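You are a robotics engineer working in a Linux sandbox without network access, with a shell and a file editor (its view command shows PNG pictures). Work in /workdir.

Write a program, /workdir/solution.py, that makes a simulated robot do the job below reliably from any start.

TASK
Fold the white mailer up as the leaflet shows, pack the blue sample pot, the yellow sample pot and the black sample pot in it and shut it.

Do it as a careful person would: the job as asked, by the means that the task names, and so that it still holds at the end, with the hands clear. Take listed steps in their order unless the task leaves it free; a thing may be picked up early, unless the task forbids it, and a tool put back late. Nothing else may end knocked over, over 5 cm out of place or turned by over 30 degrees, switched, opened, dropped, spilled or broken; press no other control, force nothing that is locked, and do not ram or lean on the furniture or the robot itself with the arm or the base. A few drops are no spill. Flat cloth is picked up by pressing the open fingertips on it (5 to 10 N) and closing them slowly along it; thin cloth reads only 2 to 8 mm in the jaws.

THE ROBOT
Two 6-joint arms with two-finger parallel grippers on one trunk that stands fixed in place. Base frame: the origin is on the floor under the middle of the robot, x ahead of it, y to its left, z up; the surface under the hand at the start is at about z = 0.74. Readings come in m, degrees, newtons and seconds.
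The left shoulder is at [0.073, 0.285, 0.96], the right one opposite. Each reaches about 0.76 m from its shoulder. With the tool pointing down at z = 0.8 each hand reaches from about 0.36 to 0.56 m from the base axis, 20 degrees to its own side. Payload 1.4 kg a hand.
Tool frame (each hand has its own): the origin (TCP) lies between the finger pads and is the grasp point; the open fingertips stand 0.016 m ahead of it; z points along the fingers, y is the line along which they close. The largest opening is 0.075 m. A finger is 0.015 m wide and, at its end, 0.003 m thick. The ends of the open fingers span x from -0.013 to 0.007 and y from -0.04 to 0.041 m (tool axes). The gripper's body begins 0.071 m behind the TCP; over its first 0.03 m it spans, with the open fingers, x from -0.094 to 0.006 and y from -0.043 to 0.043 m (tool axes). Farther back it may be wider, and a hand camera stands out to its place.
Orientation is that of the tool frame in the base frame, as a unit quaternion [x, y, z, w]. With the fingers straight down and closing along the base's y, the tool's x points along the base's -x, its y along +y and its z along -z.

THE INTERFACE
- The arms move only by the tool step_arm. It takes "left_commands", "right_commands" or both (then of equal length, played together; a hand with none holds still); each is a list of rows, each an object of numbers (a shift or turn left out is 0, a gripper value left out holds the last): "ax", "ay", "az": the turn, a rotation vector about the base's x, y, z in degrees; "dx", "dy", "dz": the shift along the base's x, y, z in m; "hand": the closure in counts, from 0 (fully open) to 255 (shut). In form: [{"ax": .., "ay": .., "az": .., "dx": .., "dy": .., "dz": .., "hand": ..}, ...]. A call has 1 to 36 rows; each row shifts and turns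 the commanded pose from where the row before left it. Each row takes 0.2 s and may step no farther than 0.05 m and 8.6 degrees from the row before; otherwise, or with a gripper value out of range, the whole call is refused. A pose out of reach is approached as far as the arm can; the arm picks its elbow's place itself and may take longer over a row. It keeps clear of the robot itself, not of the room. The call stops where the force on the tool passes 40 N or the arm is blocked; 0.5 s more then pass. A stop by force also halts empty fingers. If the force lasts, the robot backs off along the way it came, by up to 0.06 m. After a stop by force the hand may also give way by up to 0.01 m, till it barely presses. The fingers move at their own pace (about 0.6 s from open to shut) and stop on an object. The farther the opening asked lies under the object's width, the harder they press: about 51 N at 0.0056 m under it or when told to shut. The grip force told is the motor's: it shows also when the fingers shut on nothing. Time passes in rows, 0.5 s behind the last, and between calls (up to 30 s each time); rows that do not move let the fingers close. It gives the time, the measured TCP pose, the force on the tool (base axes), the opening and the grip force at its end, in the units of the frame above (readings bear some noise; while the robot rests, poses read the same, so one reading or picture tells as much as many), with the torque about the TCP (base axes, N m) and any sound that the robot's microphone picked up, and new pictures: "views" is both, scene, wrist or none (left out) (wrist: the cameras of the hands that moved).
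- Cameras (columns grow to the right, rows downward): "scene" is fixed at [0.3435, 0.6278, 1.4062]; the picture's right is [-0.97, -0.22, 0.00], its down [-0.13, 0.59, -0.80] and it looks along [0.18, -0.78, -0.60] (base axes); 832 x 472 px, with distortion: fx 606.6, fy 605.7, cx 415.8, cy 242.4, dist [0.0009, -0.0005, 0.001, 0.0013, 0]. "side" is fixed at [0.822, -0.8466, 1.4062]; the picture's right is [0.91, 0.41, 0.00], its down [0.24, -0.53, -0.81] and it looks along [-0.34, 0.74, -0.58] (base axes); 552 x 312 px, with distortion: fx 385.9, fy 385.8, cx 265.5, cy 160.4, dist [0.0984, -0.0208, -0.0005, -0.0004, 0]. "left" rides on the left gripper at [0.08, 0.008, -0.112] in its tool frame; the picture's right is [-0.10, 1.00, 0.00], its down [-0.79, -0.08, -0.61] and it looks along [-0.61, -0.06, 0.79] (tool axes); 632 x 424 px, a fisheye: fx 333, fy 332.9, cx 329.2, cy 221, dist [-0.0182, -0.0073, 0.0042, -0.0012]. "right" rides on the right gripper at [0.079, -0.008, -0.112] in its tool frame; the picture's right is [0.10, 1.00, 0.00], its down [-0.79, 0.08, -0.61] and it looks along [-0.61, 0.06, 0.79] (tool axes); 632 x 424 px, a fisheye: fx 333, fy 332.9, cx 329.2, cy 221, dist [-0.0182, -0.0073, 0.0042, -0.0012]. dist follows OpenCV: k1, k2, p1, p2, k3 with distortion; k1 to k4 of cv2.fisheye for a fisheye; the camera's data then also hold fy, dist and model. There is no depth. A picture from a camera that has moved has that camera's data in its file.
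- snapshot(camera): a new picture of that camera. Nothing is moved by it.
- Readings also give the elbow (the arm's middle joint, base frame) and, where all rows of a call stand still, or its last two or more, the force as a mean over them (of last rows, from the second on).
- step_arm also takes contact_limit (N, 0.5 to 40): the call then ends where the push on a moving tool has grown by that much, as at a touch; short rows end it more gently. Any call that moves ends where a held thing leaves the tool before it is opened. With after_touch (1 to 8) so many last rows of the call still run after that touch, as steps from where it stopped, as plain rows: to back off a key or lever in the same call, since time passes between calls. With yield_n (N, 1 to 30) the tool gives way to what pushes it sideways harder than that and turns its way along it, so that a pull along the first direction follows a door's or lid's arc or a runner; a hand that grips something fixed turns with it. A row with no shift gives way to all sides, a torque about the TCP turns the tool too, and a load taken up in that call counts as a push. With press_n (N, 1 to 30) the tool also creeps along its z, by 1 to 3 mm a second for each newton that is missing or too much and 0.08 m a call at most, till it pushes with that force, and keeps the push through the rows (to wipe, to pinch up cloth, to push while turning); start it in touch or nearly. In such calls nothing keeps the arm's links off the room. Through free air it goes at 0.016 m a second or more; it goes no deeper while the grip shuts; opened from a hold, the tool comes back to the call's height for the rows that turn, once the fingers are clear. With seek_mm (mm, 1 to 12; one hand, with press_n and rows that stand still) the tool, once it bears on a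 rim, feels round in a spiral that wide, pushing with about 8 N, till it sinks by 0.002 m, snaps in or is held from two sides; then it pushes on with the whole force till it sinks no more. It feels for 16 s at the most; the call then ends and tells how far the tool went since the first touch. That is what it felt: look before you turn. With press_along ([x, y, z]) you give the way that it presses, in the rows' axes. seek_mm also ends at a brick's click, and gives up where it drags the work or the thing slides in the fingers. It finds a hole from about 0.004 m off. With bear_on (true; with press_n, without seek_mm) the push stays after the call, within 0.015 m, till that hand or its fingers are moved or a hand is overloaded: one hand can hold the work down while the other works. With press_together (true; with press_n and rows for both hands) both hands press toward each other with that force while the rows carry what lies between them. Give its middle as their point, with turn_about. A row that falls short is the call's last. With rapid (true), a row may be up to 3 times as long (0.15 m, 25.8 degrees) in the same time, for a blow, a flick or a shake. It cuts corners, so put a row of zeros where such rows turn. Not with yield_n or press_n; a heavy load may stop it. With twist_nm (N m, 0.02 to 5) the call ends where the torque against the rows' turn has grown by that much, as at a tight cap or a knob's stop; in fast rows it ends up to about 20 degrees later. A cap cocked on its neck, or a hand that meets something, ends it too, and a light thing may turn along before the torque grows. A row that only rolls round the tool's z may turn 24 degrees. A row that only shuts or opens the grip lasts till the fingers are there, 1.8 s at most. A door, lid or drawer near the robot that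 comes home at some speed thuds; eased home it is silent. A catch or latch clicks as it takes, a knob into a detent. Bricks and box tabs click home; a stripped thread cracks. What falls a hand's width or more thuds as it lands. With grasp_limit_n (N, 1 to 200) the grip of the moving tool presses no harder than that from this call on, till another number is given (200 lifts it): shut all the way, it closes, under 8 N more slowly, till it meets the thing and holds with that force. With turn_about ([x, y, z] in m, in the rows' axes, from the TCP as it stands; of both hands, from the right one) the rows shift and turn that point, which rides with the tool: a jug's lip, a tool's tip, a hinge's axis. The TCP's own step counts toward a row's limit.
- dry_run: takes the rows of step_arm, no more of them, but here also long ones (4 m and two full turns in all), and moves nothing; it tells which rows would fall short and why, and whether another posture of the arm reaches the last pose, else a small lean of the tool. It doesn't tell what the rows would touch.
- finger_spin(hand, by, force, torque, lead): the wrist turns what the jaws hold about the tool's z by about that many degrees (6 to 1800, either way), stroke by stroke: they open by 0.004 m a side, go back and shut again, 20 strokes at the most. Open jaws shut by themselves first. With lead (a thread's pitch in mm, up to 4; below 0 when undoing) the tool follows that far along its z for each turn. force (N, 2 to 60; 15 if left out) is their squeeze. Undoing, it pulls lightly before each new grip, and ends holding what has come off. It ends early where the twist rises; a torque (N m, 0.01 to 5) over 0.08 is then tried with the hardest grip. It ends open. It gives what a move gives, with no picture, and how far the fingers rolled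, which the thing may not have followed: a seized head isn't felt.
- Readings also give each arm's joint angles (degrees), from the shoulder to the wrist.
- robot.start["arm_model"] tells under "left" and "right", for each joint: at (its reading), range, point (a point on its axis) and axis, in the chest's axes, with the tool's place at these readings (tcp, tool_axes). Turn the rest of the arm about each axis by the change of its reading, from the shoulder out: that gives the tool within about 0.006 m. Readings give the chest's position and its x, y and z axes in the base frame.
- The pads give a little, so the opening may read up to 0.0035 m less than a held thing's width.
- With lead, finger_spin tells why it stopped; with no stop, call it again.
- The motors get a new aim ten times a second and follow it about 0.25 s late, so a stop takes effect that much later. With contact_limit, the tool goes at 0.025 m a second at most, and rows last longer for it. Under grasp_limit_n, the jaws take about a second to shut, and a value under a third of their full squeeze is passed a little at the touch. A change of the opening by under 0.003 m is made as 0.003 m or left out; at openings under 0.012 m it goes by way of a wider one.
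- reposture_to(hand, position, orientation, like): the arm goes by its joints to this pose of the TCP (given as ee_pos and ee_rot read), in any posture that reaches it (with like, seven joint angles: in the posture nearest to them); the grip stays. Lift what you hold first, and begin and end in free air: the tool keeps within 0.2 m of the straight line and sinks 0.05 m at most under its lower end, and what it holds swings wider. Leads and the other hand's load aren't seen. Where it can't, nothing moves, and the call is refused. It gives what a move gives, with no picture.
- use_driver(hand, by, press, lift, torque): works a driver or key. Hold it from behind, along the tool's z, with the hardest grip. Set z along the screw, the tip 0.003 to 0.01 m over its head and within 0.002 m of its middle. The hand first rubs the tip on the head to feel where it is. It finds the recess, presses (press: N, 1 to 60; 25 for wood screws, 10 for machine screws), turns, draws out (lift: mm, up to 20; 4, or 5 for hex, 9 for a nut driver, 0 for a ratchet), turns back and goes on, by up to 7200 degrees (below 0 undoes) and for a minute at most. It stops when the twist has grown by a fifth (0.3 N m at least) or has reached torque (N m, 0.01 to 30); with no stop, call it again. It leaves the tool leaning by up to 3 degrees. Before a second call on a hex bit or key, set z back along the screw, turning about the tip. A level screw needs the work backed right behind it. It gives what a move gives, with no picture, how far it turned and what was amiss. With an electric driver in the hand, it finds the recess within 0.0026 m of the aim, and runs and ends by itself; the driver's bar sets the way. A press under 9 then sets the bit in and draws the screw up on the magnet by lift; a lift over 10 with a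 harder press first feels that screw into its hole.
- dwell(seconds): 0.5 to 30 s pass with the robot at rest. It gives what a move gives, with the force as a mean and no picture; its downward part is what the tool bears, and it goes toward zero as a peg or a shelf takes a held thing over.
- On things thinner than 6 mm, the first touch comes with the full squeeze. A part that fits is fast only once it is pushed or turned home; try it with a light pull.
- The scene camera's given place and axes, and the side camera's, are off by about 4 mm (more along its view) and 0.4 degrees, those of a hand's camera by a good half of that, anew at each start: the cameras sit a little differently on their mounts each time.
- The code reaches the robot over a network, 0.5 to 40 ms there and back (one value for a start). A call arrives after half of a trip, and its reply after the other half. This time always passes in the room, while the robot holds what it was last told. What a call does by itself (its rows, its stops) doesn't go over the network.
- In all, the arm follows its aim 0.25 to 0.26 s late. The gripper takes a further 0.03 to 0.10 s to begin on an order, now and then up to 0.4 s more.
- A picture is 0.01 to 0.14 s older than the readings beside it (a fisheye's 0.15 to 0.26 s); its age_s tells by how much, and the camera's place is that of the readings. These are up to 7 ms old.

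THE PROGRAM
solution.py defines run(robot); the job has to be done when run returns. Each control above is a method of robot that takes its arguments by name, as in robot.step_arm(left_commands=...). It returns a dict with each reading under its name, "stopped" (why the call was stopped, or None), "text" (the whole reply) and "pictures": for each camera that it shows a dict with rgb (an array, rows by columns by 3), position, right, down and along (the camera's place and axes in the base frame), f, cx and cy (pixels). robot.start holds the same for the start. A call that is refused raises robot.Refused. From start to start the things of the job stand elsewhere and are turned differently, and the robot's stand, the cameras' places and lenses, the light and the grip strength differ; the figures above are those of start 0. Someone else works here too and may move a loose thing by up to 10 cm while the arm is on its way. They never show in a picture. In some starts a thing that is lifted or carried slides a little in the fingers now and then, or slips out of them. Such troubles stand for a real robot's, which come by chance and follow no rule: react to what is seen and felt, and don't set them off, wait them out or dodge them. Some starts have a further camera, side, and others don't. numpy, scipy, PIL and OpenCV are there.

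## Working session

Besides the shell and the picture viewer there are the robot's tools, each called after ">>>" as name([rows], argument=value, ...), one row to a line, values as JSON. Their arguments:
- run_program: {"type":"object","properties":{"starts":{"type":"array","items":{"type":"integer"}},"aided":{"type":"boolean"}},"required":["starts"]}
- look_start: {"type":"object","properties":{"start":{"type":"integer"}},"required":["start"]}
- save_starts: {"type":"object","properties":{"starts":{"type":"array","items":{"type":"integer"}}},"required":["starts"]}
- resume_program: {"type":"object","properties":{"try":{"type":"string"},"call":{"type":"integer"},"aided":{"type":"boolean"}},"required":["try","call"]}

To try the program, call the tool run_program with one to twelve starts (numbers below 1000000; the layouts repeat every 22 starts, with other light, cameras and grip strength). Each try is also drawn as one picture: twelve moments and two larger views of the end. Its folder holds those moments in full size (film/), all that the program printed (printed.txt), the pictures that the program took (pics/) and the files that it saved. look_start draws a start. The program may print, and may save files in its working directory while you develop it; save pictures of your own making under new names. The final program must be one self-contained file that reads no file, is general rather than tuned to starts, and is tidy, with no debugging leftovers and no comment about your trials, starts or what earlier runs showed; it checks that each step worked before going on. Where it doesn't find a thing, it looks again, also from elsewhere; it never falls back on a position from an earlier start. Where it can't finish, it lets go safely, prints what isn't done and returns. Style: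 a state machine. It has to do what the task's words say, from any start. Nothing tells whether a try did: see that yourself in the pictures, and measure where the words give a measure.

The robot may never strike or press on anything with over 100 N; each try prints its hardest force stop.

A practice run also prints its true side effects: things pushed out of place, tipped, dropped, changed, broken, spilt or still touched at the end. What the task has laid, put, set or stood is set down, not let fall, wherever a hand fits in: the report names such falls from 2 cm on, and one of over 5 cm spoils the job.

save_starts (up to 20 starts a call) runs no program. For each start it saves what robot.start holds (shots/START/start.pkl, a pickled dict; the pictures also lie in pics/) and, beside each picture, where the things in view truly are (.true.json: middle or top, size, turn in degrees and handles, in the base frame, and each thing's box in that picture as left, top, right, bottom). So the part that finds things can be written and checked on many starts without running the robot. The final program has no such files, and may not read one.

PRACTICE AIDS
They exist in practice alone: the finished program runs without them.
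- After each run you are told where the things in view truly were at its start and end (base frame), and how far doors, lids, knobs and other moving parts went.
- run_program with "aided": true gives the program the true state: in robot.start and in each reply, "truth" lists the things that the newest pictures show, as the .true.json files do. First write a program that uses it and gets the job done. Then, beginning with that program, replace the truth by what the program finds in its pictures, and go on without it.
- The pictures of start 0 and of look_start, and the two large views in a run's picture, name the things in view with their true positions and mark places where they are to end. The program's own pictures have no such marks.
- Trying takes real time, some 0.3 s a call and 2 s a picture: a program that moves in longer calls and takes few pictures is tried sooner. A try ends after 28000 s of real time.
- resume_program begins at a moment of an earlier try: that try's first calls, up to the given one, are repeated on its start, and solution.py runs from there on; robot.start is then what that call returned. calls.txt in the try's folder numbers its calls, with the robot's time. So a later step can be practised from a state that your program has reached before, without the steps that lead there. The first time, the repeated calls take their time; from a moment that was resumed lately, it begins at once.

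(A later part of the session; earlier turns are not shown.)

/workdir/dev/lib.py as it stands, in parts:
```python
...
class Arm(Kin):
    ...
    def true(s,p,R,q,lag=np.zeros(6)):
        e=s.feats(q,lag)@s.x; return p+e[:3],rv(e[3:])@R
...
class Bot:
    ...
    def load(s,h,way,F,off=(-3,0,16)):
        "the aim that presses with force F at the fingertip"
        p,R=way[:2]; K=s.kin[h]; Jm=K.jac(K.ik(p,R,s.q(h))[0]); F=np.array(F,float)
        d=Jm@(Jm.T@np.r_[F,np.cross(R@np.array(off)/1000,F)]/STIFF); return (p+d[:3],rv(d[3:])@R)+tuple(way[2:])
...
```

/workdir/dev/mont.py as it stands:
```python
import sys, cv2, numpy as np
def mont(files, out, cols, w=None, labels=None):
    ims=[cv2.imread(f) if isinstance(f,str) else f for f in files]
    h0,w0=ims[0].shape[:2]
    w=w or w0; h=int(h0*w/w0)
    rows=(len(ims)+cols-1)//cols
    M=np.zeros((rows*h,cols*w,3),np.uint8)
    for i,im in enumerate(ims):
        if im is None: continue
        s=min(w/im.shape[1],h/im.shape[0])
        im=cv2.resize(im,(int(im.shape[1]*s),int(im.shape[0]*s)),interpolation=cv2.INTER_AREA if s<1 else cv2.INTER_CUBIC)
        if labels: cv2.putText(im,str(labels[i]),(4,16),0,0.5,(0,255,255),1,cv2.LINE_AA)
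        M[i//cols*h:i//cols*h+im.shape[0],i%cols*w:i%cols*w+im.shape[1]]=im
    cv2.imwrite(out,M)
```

>>> resume_program(try="040_start4", call=138, aided=true)

```text
start 4: the program ran to its end; ended at 831 s after 80 calls; force stops 0; side effects: none; picture: runs/041_start4/film.png
truly, at the start (base frame, m): white mailer middle [0.427, -0.021, 0.741], turned -105.0 degrees; blue sample pot middle [0.575, 0.373, 0.752], turned 164.0 degrees; white mailer inside top [0.431, -0.022, 0.743], turned -105.0 degrees; yellow sample pot middle [0.455, -0.353, 0.752], turned 140.0 degrees; black sample pot middle [0.515, -0.263, 0.752], turned 137.0 degrees; white mailer right inner wall middle [0.377, -0.209, 0.741], turned to 0.0 degrees (shut 90.0, open 0.0); white mailer right wall top middle [0.386, -0.176, 0.741], turned to 0.0 degrees (shut 90.0, open 0.0); white mailer left front ear middle [0.369, 0.116, 0.741], turned to -0.0 degrees (shut 90.0, open 0.0); white mailer right outer wall middle [0.395, -0.142, 0.741], turned to 0.0 degrees (shut 90.0, open 0.0); white mailer right front ear middle [0.308, -0.111, 0.741], turned to -0.0 degrees (shut 90.0, open 0.0); white mailer front wall middle [0.338, 0.003, 0.741], turned to 0.0 degrees (shut 90.0, open 0.0); white mailer right back ear middle [0.486, -0.158, 0.741], turned to 0.0 degrees (shut 90.0, open 0.0); white mailer left outer wall middle [0.459, 0.1, 0.741], turned to 0.0 degrees (shut 90.0, open 0.0); white mailer left wall top middle [0.468, 0.133, 0.741], turned to 0.0 degrees (shut 90.0, open 0.0); white mailer left inner wall middle [0.477, 0.166, 0.741], turned to 0.0 degrees (shut 90.0, open 0.0); white mailer back wall middle [0.517, -0.045, 0.741], turned to -0.0 degrees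 (shut 90.0, open 0.0)
truly, at the end (base frame, m): white mailer middle [0.51, -0.014, 0.742], turned -91.0 degrees; blue sample pot middle [0.575, 0.373, 0.752], turned 164.0 degrees; white mailer inside top [0.514, -0.014, 0.743], turned -91.0 degrees; yellow sample pot middle [0.455, -0.353, 0.752], turned 140.0 degrees; black sample pot middle [0.515, -0.263, 0.752], turned 137.0 degrees; white mailer front wall middle [0.429, -0.012, 0.766], turned to 51.1 degrees (shut 90.0, open 0.0); white mailer right front ear middle [0.428, -0.129, 0.765], turned to 0.0 degrees (shut 90.0, open 0.0); white mailer right outer wall middle [0.508, -0.139, 0.742], turned to 0.0 degrees (shut 90.0, open 0.0); white mailer left front ear middle [0.432, 0.105, 0.765], turned to 0.0 degrees (shut 90.0, open 0.0); white mailer left inner wall middle [0.514, 0.181, 0.742], turned to -0.0 degrees (shut 90.0, open 0.0); white mailer right wall top middle [0.507, -0.173, 0.742], turned to 0.0 degrees (shut 90.0, open 0.0); white mailer left wall top middle [0.513, 0.146, 0.742], turned to 0.0 degrees (shut 90.0, open 0.0); white mailer left outer wall middle [0.513, 0.111, 0.742], turned to 0.0 degrees (shut 90.0, open 0.0); white mailer back wall middle [0.603, -0.015, 0.741], turned to 0.0 degrees (shut 90.0, open 0.0); white mailer right inner wall middle [0.507, -0.208, 0.742], turned to -0.1 degrees (shut 90.0, open 0.0); white mailer right back ear middle [0.6, -0.133, 0.742], turned to 0.1 degrees (shut 90.0, open 0.0)
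truly, parts that move: white mailer right inner wall turns from 90 (shut) to 0 (open) degrees: 0 at the start, -0.1 to 0 on the way, -0.1 at the end; white mailer right wall top turns from 90 (shut) to 0 (open) degrees: 0 at the start, 0 to 0.2 on the way, 0 at the end; white mailer left front ear turns from 90 (shut) to 0 (open) degrees: -0 at the start, -0 to -0 on the way, 0 at the end; white mailer right outer wall turns from 90 (shut) to 0 (open) degrees: 0 at the start, 0 to 0.3 on the way, 0 at the end; white mailer right front ear turns from 90 (shut) to 0 (open) degrees: -0 at the start, -0 to -0 on the way, 0 at the end; white mailer front wall turns from 90 (shut) to 0 (open) degrees: 0 at the start, 0 to 88.6 on the way, 51.1 at the end; white mailer right back ear turns from 90 (shut) to 0 (open) degrees: 0 at the start, 0 to 0.3 on the way, 0.1 at the end; white mailer left outer wall turns from 90 (shut) to 0 (open) degrees: 0 at the start, 0 to 0.1 on the way, 0 at the end
```

```bash
cd /workdir; python3 dev/v.py -k right
```

```text
/workdir/runs/041_start4
box [ 0.459 -0.005  0.74 ] -0.8
#142 r (-55 -16 28) e=(11 4 18) F=(-2 -2 6) w=2.2
  #143 box ([0.467, -0.007, 0.741], -91.0, 0) {'fw': 87}
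0 [0.01, -0.22, -0.05]  #144 box ([0.467, -0.007, 0.741], -91.0, 0) {'fw': 87}
  #146 box ([0.475, -0.008, 0.742], -91.0, 0) {'fw': 42}
  #148 box ([0.475, -0.008, 0.742], -91.0, 0) {'fw': 42}
box [ 0.475 -0.008  0.74 ] -1.0
#152 r (-57 -15 29) e=(9 5 19) F=(-5 -3 5) w=2.2
  #153 box ([0.481, -0.008, 0.741], -91.0, 0) {'fw': 87}
0 [-0.32, -0.31, -0.1]  #154 box ([0.481, -0.008, 0.741], -91.0, 0) {'fw': 87}
  #156 box ([0.489, -0.009, 0.741], -91.0, 0) {'fw': 45}
  #158 box ([0.489, -0.009, 0.741], -91.0, 0) {'fw': 45}
box [ 0.489 -0.009  0.74 ] -0.9
#162 r (-60 -14 25) e=(6 6 16) F=(-3 -2 5) w=2.2
  #163 box ([0.491, -0.009, 0.741], -91.0, 0) {'fw': 88}
1 [-0.06, -0.2, 0.01]  #165 box ([0.491, -0.009, 0.741], -91.0, 0) {'fw': 88}
  #167 box ([0.495, -0.01, 0.742], -91.0, 0) {'fw': 50}
  #169 box ([0.495, -0.01, 0.742], -91.0, 0) {'fw': 50}
box [ 0.495 -0.01   0.74 ] -0.8
#173 r (-62 -14 24) e=(5 5 15) F=(-3 -3 1) w=2.2
  #174 box ([0.495, -0.009, 0.742], -90.0, 0) {'fw': 88}
2 [-0.07, -0.21, 0.05]  #177 box ([0.496, -0.01, 0.741], -90.0, 0) {'fw': 88}
  #179 box ([0.5, -0.012, 0.742], -91.0, 0) {'fw': 51}
  #181 box ([0.5, -0.012, 0.742], -91.0, 0) {'fw': 51}
box [ 0.5   -0.012  0.74 ] -0.8
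#185 r (-61 -13 25) e=(6 6 15) F=(-4 -2 4) w=2.2
  #186 box ([0.501, -0.011, 0.741], -91.0, 0) {'fw': 88}
4 [-0.02, -0.13, 0.03]  #191 box ([0.502, -0.012, 0.741], -91.0, 0) {'fw': 88}
  #193 box ([0.506, -0.013, 0.742], -91.0, 0) {'fw': 51}
  #195 box ([0.506, -0.013, 0.742], -91.0, 0) {'fw': 51}
box [ 0.506 -0.013  0.74 ] -1.0
#199 r (-61 -16 24) e=(6 3 15) F=(4 6 5) w=2.2
  #200 box ([0.506, -0.013, 0.742], -91.0, 0) {'fw': 88}
8 [-0.05, -0.14, 0.0]  #209 box ([0.506, -0.013, 0.741], -91.0, 0) {'fw': 89}
  #211 box ([0.51, -0.014, 0.742], -91.0, 0) {'fw': 51}
  #213 box ([0.51, -0.014, 0.742], -91.0, 0) {'fw': 51}
  #215 box ([0.51, -0.014, 0.742], -91.0, 0) {'fw': 51}
  #218 box ([0.51, -0.014, 0.742], -91.0, 0) {'fw': 51}
```

```bash
cd /workdir/runs; for d in 02[7-9]* 03* 04*; do echo $d $(stat -c %y $d | cut -c12-19) $(tail -1 $d/calls.txt); done; ls -la --time-style=full-iso 041_start4 | head -20
```

```text
027_start4 18:53:00 117 140.1 s step_arm
028_start4 18:54:26 108 132.3 s step_arm
029_start4 18:56:25 123 143.2 s snapshot
030_start4 18:59:25 107 131.9 s snapshot
031_start4 19:01:39 107 142.4 s snapshot
032_start4 19:04:38 91 127.4 s step_arm
033_start4 19:05:44 105 131.9 s snapshot
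034_start4 19:07:42 98 133.2 s step_arm
035_start4 19:10:02 135 241.8 s snapshot
036_start4 19:11:07 95 133.3 s step_arm
037_start4 19:14:26 135 240.2 s snapshot
038_start4 19:17:08 141 243.1 s snapshot
039_start4 19:19:18 131 163.8 s step_arm
040_start4 19:22:49 160 223.0 s snapshot
041_start4 19:36:07 218 831.4 s snapshot
total 39924
drwxr-xr-x  4 agent agent     4096 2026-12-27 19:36:07.683219747 +0000 .
drwxr-xr-x 42 agent agent     4096 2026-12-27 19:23:29.035187748 +0000 ..
-rw-r--r--  1 agent agent     4245 1970-01-01 00:00:00.000000000 +0000 calls.txt
drwxr-xr-x  2 agent agent     4096 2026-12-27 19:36:07.639219745 +0000 film
-rw-r--r--  1 agent agent  1341205 1970-01-01 00:00:00.000000000 +0000 film.png
-rw-r--r--  1 agent agent     2086 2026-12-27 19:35:42.463218683 +0000 log.txt
drwxr-xr-x  2 agent agent     4096 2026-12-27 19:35:42.318675507 +0000 pics
-rw-r--r--  1 agent agent        0 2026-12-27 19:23:29.309243969 +0000 printed.txt
-rw-r--r--  1 agent agent    23563 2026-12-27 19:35:42.463218683 +0000 rec.pkl
-rw-r--r--  1 agent agent 31261875 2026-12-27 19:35:42.455218683 +0000 shots.pkl
-rw-r--r--  1 agent agent      841 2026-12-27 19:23:29.041166087 +0000 solution.py
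-rw-r--r--  1 agent agent  8213696 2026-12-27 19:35:42.399218680 +0000 state.pkl
```

```bash
cd /workdir; python3 - <<'E'
import json,glob
for i in range(22):
    T={}
    for f in glob.glob(f'shots/{i}/pics/*.true.json'):
        for t in json.load(open(f))['things']: T[t['name']]=t
    m=T.get('white mailer')
    print(i,m and (m['centre'][:2],m['yaw']+90),*[(k.split()[0][:3],t['centre'][:2]) for k,t in T.items() if 'pot' in k and 'goal' not in k],[k for k in T if 'mailer' not in k and 'pot' not in k],len(glob.glob(f'shots/{i}/pics/*side.png')))
print(T['white mailer front wall'])
E
```

```text
0 ([0.417, -0.103], 151.0) ('blu', [0.444, 0.148]) ('yel', [0.41, -0.456]) ('bla', [0.498, -0.32]) [] 1
1 ([0.452, 0.123], 19.0) ('blu', [0.558, 0.372]) ('yel', [0.564, -0.135]) ('bla', [0.472, -0.194]) [] 1
2 ([0.322, 0.064], 3.0) ('blu', [0.557, 0.288]) ('yel', [0.468, -0.166]) ('bla', [0.585, -0.104]) [] 1
3 ([0.448, -0.006], -20.0) ('blu', [0.448, 0.297]) ('yel', [0.303, -0.274]) ('bla', [0.512, -0.209]) [] 1
4 ([0.427, -0.021], -15.0) ('blu', [0.575, 0.373]) ('yel', [0.455, -0.353]) ('bla', [0.515, -0.263]) [] 1
5 ([0.441, 0.146], 189.0) ('blu', [0.616, 0.36]) ('yel', [0.573, -0.091]) ('bla', [0.513, -0.16]) [] 1
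6 ([0.449, -0.068], 76.0) ('blu', [0.325, 0.289]) ('yel', [0.414, -0.277]) ('bla', [0.347, -0.359]) [] 1
7 ([0.431, 0.142], -13.0) ('blu', [0.529, 0.451]) ('yel', [0.501, -0.094]) ('bla', [0.678, -0.238]) [] 1
8 ([0.543, 0.158], 177.0) ('blu', [0.393, 0.35]) ('yel', [0.659, -0.275]) ('bla', [0.451, -0.215]) [] 1
9 ([0.367, -0.077], 33.0) ('blu', [0.37, 0.309]) ('yel', [0.583, -0.261]) ('bla', [0.548, -0.378]) [] 1
10 ([0.412, -0.077], -16.0) ('blu', [0.348, 0.216]) ('yel', [0.345, -0.417]) ('bla', [0.464, -0.329]) [] 1
11 ([0.419, -0.021], 101.0) ('blu', [0.412, 0.362]) ('yel', [0.439, -0.28]) ('bla', [0.346, -0.315]) [] 1
12 ([0.444, 0.037], 17.0) ('blu', [0.575, 0.356]) ('yel', [0.63, -0.191]) ('bla', [0.718, -0.178]) [] 1
13 ([0.372, -0.089], 6.0) ('blu', [0.261, 0.186]) ('yel', [0.3, -0.402]) ('bla', [0.395, -0.406]) [] 1
14 ([0.505, 0.151], 237.0) ('blu', [0.425, 0.482]) ('yel', [0.349, -0.338]) ('bla', [0.583, -0.189]) [] 1
15 ([0.462, -0.026], 48.0) ('blu', [0.417, 0.255]) ('yel', [0.507, -0.317]) ('bla', [0.338, -0.285]) [] 1
16 ([0.488, -0.087], 73.0) ('blu', [0.256, 0.108]) ('yel', [0.372, -0.419]) ('bla', [0.571, -0.359]) [] 1
17 ([0.447, 0.221], 175.0) ('blu', [0.26, 0.444]) ('yel', [0.435, -0.225]) ('bla', [0.592, -0.186]) [] 1
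18 ([0.472, 0.069], 251.0) ('blu', [0.457, 0.253]) ('yel', [0.656, -0.401]) ('bla', [0.444, -0.396]) [] 1
19 ([0.394, -0.077], 32.0) ('blu', [0.426, 0.182]) ('yel', [0.3, -0.312]) ('bla', [0.354, -0.438]) [] 1
20 ([0.555, 0.092], 169.0) ('blu', [0.473, 0.445]) ('yel', [0.563, -0.227]) ('bla', [0.657, -0.267]) [] 1
21 ([0.446, -0.058], 94.0) ('blu', [0.27, 0.347]) ('yel', [0.394, -0.329]) ('bla', [0.429, -0.26]) [] 1
{'name': 'white mailer front wall', 'centre': [0.452, -0.151, 0.741], 'moves': 'turns', 'axis': [-1.0, -0.06, 0.0], 'pivot': [0.45, -0.12, 0.741], 'now': 0.0, 'shut_open': [90.0, 0.0], 'box': [151, 162, 214, 248]}
```

```bash
cd /workdir; ls; ls dev; wc -l dev/*.py; cat solution.py
```

```text
dev
pics
runs
shots
solution.py
start0
__pycache__
avg_004_start2.npy
avg_004_start2.png
avg_004_start24.npy
avg_004_start24.png
box.py
cal.py
cal2.py
cal3.py
cal4.py
dry.py
fake.py
fit.py
geo.py
leaf.png
lib.py
lib_old.py
m1.png
m2.png
mont.py
mv.py
plan.py
plot.py
reach.py
rect.png
shape.py
stiff.py
t.py
v.py
   24 dev/box.py
   35 dev/cal.py
   41 dev/cal2.py
   47 dev/cal3.py
   25 dev/cal4.py
   17 dev/dry.py
   47 dev/fake.py
   46 dev/fit.py
   44 dev/geo.py
  177 dev/lib.py
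  137 dev/lib_old.py
   14 dev/mont.py
   50 dev/mv.py
   38 dev/plan.py
   19 dev/plot.py
   13 dev/reach.py
   44 dev/shape.py
   16 dev/stiff.py
    3 dev/t.py
   23 dev/v.py
  860 total
import sys; sys.path.insert(0,'/workdir/dev')
from lib import *
from mv import *
def run(robot): main(robot,job,resume=('040_start4',138))
def job(b):
    h='right'; y=-20; G=lambda w:255*(1-w/75)
    def at(a,r,lean,g=None):
        t=np.radians(a); return B.at(-61.5-r*np.cos(t),y,1.5+r*np.sin(t),tool(90,0,-lean),(-1.5,0,17),g)
    for n in(0,0,1,2,4,8):
        B=found(b)
        b.one(h,[at(55,20,35),at(55,20,35,g=255)]+[(None,)]*3,quiet=True)
        b.one(h,[b.load(h,at(a,20,90-a),[0,0,-4]) for a in(60,75,90)],turn=4); b.angles(h)
        for k in range(n): wait(b,30)
        print(n,b.r[h+'_torque'],end=''); b.angles(h)
        b.one(h,[at(90,20,0),at(75,20,15),at(65,20,25,g=G(70)),at(65,20,25),at(65,20,25)],quiet=True); T=b.angles(h); wait(b,10); b.angles(h)
    wait(b,30); b.angles(h); wait(b,30); wait(b,30); b.angles(h)
```

```bash
cd /workdir; cat dev/lib.py
```

```text
import numpy as np, pickle, os, cv2
from scipy.spatial.transform import Rotation as Rot, Slerp
np.set_printoptions(precision=4,suppress=True,linewidth=200)
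def rv(v): return Rot.from_rotvec(v).as_matrix()
def rx(d): return rv([np.radians(d),0,0])
def ry(d): return rv([0,np.radians(d),0])
def rz(d): return rv([0,0,np.radians(d)])
def logR(R): return Rot.from_matrix(R).as_rotvec()
DOWN=np.diag([-1.,1,-1])
def tool(head,pitch=0,roll=0):
    "pitch>0: fingers point toward heading (away from camera); roll>0: fingers point to the left of heading"
    return rz(head)@rx(roll)@ry(-pitch)@DOWN
def project(c,P):
    P=np.asarray(P,float)-c['position']
    x,y,z=P@c['right'],P@c['down'],P@c['along']
    d=c['dist']
    if c['model']=='fisheye':
        r=np.hypot(x,y)+1e-12; th=np.arctan2(r,z); t=th*(1+d[0]*th**2+d[1]*th**4+d[2]*th**6+d[3]*th**8)
        a,b=x/r*t,y/r*t
    else:
        x,y=x/z,y/z; r2=x*x+y*y; k=1+d[0]*r2+d[1]*r2**2+d[4]*r2**3
        a=x*k+2*d[2]*x*y+d[3]*(r2+2*x*x); b=y*k+d[2]*(r2+2*y*y)+2*d[3]*x*y
    return np.stack([c['f']*a+c['cx'],c['fy']*b+c['cy']],-1)
J=[0,1,3,4,5,6]
class Kin:
    def __init__(s,start,side):
        m=start['arm_model'][side]; c=np.array(start['chest position'])
        s.at=np.radians(np.array(m['at'])[J]); s.rng=np.radians(np.array(m['range'])[J])
        s.pt=np.array(m['point'])[J]+c; s.ax=np.array(m['axis'])[J]; s.ax/=np.linalg.norm(s.ax,axis=1)[:,None]
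        s.p=np.array(m['tcp'])+c; s.R=Rot.from_matrix(np.array(m['tool_axes']).T).as_matrix()
    def fk(s,q,full=False):
        R=np.eye(3);t=np.zeros(3);P=[];A=[]
        for i in range(6):
            P.append(R@s.pt[i]+t);A.append(R@s.ax[i])
            Q=rv(s.ax[i]*(q[i]-s.at[i])); t=t+R@(s.pt[i]-Q@s.pt[i]); R=R@Q
        if full: return R@s.p+t,R@s.R,np.array(P),np.array(A)
        return R@s.p+t,R@s.R
    def ik(s,p,R,q=None):
        q=s.at.copy() if q is None else q.copy()
        for it in range(60):
            p0,R0,P,A=s.fk(q,True); e=np.r_[p-p0,0.2*logR(R@R0.T)]
            if np.linalg.norm(e)<1e-5: break
            Jm=np.vstack([np.cross(A,p0-P).T,0.2*A.T])
            dq=np.linalg.solve(Jm.T@Jm+1e-4*np.eye(6),Jm.T@e); dq*=min(1,0.4/np.abs(dq).max())
            q=np.clip(q+dq,s.rng[:,0],s.rng[:,1])
        return q,np.linalg.norm(e),np.degrees(np.minimum(q-s.rng[:,0],s.rng[:,1]-q)).min()
class Arm(Kin):
    "kinematics plus a linear model of true pose minus read pose"
    SIG=np.r_[[.025]*6,[.008]*3,[.015]*3,[.001]*3,[.003]*3,[.003]*3,[.25]*6,[.001]*12,[.0025]*3,[.004]*3]
    def __init__(s,start,side):
        Kin.__init__(s,start,side); s.x=np.zeros(len(s.SIG)); s.C=np.diag(s.SIG**2)
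    def feats(s,q,lag=np.zeros(6),cam=False):
        p,R,P,A=s.fk(q,True); Jm=np.vstack([np.cross(A,p-P).T,A.T]); I=np.eye(3)
        com=[(P[1]+P[2])/2,(P[2]+P[3])/2,P[4],p+R@[-.03,0,-.1]]
        tau=np.array([A[j]@sum(np.cross(c-P[j],[0,0,-9.8*m]) for c,m,f in zip(com,(1.4,1,.8,.8),(1,2,3,5)) if j<=f) for j in range(6)])
        sh=lambda Q:np.vstack([Q,0*Q]); tw=lambda c,Q:np.vstack([np.cross(Q.T,p-c).T,Q])
        L=[I]
        for j in range(4): L.append(L[-1]@rv(s.ax[j]*(q[j]-s.at[j])))
        return np.hstack([Jm,sh(I),tw(P[0],I),(Jm*tau)[:,1:4]*[1,1,3],(Jm*tau)[:,3:],(Jm*np.tanh(tau/.05))[:,3:],Jm*lag]+[sh(Q) for Q in L[1:]]+[sh(R)*cam,tw(p+R@[.08,0,-.112],R)*cam])
    def jac(s,q):
        p,R,P,A=s.fk(q,True); return np.vstack([np.cross(A,p-P).T,A.T])
    def true(s,p,R,q,lag=np.zeros(6)):
        e=s.feats(q,lag)@s.x; return p+e[:3],rv(e[3:])@R
    def read(s,p,R,q):
        p1,R1=p,R
        for it in range(2):
            q=s.ik(p1,R1,q)[0]; e=s.feats(q)@s.x; p1,R1=p-e[:3],rv(-e[3:])@R
        return p1,R1,q
    def learn(s,q,lag,e):
        H=s.feats(q,lag,True); N=np.diag([.0008]*3+[.002]*3)**2; S=H@s.C@H.T+N; y=e-H@s.x
        G=s.C@H.T@np.linalg.inv(S); s.x=s.x+G@y; s.C=s.C-G@H@s.C; return y
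STIFF=np.array([75,75,75,11,11,10.])
class Halt(Exception): pass
H2=('left','right')
class Bot:
    "aim: wanted true pose; cmd: commanded pose in the readings' frame"
    def __init__(s,robot,resume=None):
        s.robot=robot; s.r=robot.start; s.n=0; s.hist={}; s.shots=[]; s.rec=[]; s.truth=s.r.get('truth')
        if resume:
            st=pickle.load(open(f'/workdir/runs/{resume[0]}/state.pkl','rb'))
            s.hist={k:v for k,v in st.items() if k<=resume[1]}; s.n=resume[1]
            s.cmd,s.kin,s.v=pickle.loads(s.hist[s.n])
            if 'left_ee_pos' not in s.r: s.r=s.v['r']
        else:
            s.kin={h:Arm(s.r,h) for h in H2}
            s.cmd={h:s.reading(h) for h in H2}; s.v={}
    def reading(s,h): return np.array(s.r[h+'_ee_pos']),Rot.from_quat(s.r[h+'_ee_rot']).as_matrix()
    def err(s,h):
        p,R=s.reading(h); return np.r_[s.cmd[h][0]-p,logR(s.cmd[h][1]@R.T)]
    def lag(s,h):
        Jm=s.kin[h].jac(s.q(h)); return np.clip(np.linalg.solve(Jm.T@Jm+1e-4*np.eye(6),Jm.T@s.err(h)),-.012,.012)
    def pose(s,h): return s.kin[h].true(*s.reading(h),s.q(h),s.lag(h))
    def aim(s,h): return s.kin[h].true(*s.cmd[h],s.kin[h].ik(*s.cmd[h],s.q(h))[0])
    def q(s,h): return np.radians(np.array(s.r[h+'_joint angles'])[J])
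    def force(s,h): return np.array(s.r[h+'_ft_force'])
    def note(s):
        s.v['r']={k:v for k,v in s.r.items() if k not in('pictures','truth')}
        s.hist[s.n]=pickle.dumps((s.cmd,s.kin,s.v))
    def save(s):
        s.note(); pickle.dump(s.hist,open('state.pkl','wb')); pickle.dump(s.shots,open('shots.pkl','wb')); pickle.dump(s.rec,open('rec.pkl','wb'))
    def snap(s,cam):
        s.note(); r=s.robot.snapshot(camera=cam); s.n+=1; s.truth=r.get('truth')
        c=r['pictures'][cam]; s.shots.append(dict(n=s.n,cam=cam,pic=c,truth=s.truth,r={k:v for k,v in s.r.items() if k not in('pictures','truth','text')},cmd=dict(s.cmd),pose={h:s.pose(h) for h in H2},view=s.view(cam,c)))
        return c
    def view(s,cam,c):
        "camera pose after calibration"
        p=np.array(c['position'],float); R=Rot.from_matrix(np.array([c['right'],c['down'],c['along']]).T).as_matrix()
        if cam not in H2: return p,R
        e=s.kin[cam].feats(s.q(cam),s.lag(cam),True)@s.kin[cam].x; t=s.reading(cam)[0]; Q=rv(e[3:]); return t+e[:3]+Q@(p-t),Q@R
    def angles(s,*cams):
        T={}
        for c in cams or('scene',):
            s.snap(c)
            for t in s.truth: T[t['name'].replace('white mailer','').strip()]=t
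        b=T.get('')
        print(f'  #{s.n} box',b and (b['centre'],b['yaw'],b['tilt']),{''.join(w[0] for w in k.split()):round(t['now']) for k,t in sorted(T.items()) if abs(t.get('now',0))>0.6})
        return T
    def path(s,h,way,step,turn):
        p,R=s.aim(h); out=[]; q=s.q(h)
        for w in way:
            p1=p if w[0] is None else np.array(w[0],float); R1=R if len(w)<2 or w[1] is None else w[1]
            d=logR(R1@R.T); n=max(1,int(np.ceil(max(np.linalg.norm(p1-p)/(w[3] if len(w)>3 else step),np.degrees(np.linalg.norm(d))/turn)-1e-3)))
            for i in range(1,n+1):
                a,B,q=s.kin[h].read(p+(p1-p)*i/n,rv(d*i/n)@R,q); out.append((a,B,w[2] if len(w)>2 else None))
            p,R=p1,R1
        return out
    def go(s,left=None,right=None,step=0.03,turn=7.5,quiet=False,**kw):
        P={h:s.path(h,w,step,turn) for h,w in(('left',left),('right',right)) if w}
        n=max(map(len,P.values()))
        for h in P: P[h]+=[P[h][-1]]*(n-len(P[h]))
        for a in range(0,n,36):
            s.note(); args={}; c0=dict(s.cmd)
            for h in P:
                rows=[];p,R=s.cmd[h]
                for p1,R1,g in P[h][a:a+36]:
                    d=p1-p; w=np.degrees(logR(R1@R.T)); row=dict(zip(('dx','dy','dz','ax','ay','az'),map(float,np.r_[d,w])))
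                    if g is not None: row['hand']=int(g)
                    rows.append(row); p,R=p1,R1
                args[h+'_commands']=rows; s.cmd[h]=(p,R)
            s.r=s.robot.step_arm(**args,**kw); s.n+=1
            extra=[l for l in s.r['text'].split('\n') if l and not l.startswith(('stops so far','time_s','left_','right_','chest','left joints','right joints'))]
            if s.r['stopped']: s.cmd={h:s.reading(h) for h in H2}
            s.rec.append(dict(n=s.n,hands=list(P),cmd=dict(s.cmd),r={k:v for k,v in s.r.items() if k not in('pictures','truth','text')}))
            if not quiet or extra:
                B=s.v.get('B'); f=lambda v:'('+' '.join(f'{x:.0f}' for x in v)+')'
                print(f'#{s.n}',*[f'{h[0]} {f(B.inv(s.pose(h)))} e={f(-B.R.T@s.err(h)[:3]*1000)} F={f(B.R.T@s.force(h))} w={s.r[h+"_gripper_width"]*1000:.1f}' for h in P],*[e[:160] for e in extra])
            if 'out of reach' in s.r['text']: print(extra); raise Halt('reach')
            if s.r['stopped']: break
        return s.r['stopped']
    def rel(s,h,d,g=None,**kw): return s.go(**{h:[(s.aim(h)[0]+d,None,g)]},**kw)
    def one(s,h,way,**kw): return s.go(**{h:way},**kw)
    def load(s,h,way,F,off=(-3,0,16)):
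        "the aim that presses with force F at the fingertip"
        p,R=way[:2]; K=s.kin[h]; Jm=K.jac(K.ik(p,R,s.q(h))[0]); F=np.array(F,float)
        d=Jm@(Jm.T@np.r_[F,np.cross(R@np.array(off)/1000,F)]/STIFF); return (p+d[:3],rv(d[3:])@R)+tuple(way[2:])
import sys
def main(robot,job,resume=None):
    so=sys.stdout; sys.stdout=open('log.txt','w')
    b=Bot(robot,resume)
    try: job(b)
    except Exception:
        import traceback; traceback.print_exc(file=sys.stdout,limit=-3)
    finally: b.save(); sys.stdout.close(); sys.stdout=so
class Box:
    "X to the lid, Y left, mm"
    def __init__(s,x,y,yaw): s.p=np.array([x,y,.74]); s.R=rz(yaw+90)
    def at(s,X,Y,Z,R,off=(-3,0,16),g=None):
        R=s.R@R; return (s.p+s.R@np.array([X,Y,Z])/1000-R@np.array(off)/1000,R,g)
    def inv(s,pose,off=(-3,0,16)): return (s.R.T@(pose[0]+pose[1]@np.array(off)/1000-s.p)*1000).round(1)
def true_box(T):
    T={t['name'].replace('white mailer','').strip():t for t in T}; m=T['']; c=np.array(m['centre'][:2]); num=den=0
    piv={'back wall':(61.5,0),'front wall':(-61.5,0),'left outer wall':(0,93.2),'right outer wall':(0,-93.2)}
    a0=np.radians(m['yaw']+90); z=0
    for k,v in piv.items():
        if k in T: d=np.array(T[k]['pivot'][:2])-c; z+=complex(*d)*np.conj(complex(*v))
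    a=a0+0.5*np.angle(z*np.exp(-1j*a0)) if z else a0
    return Box(c[0],c[1],np.degrees(a)-90)
```

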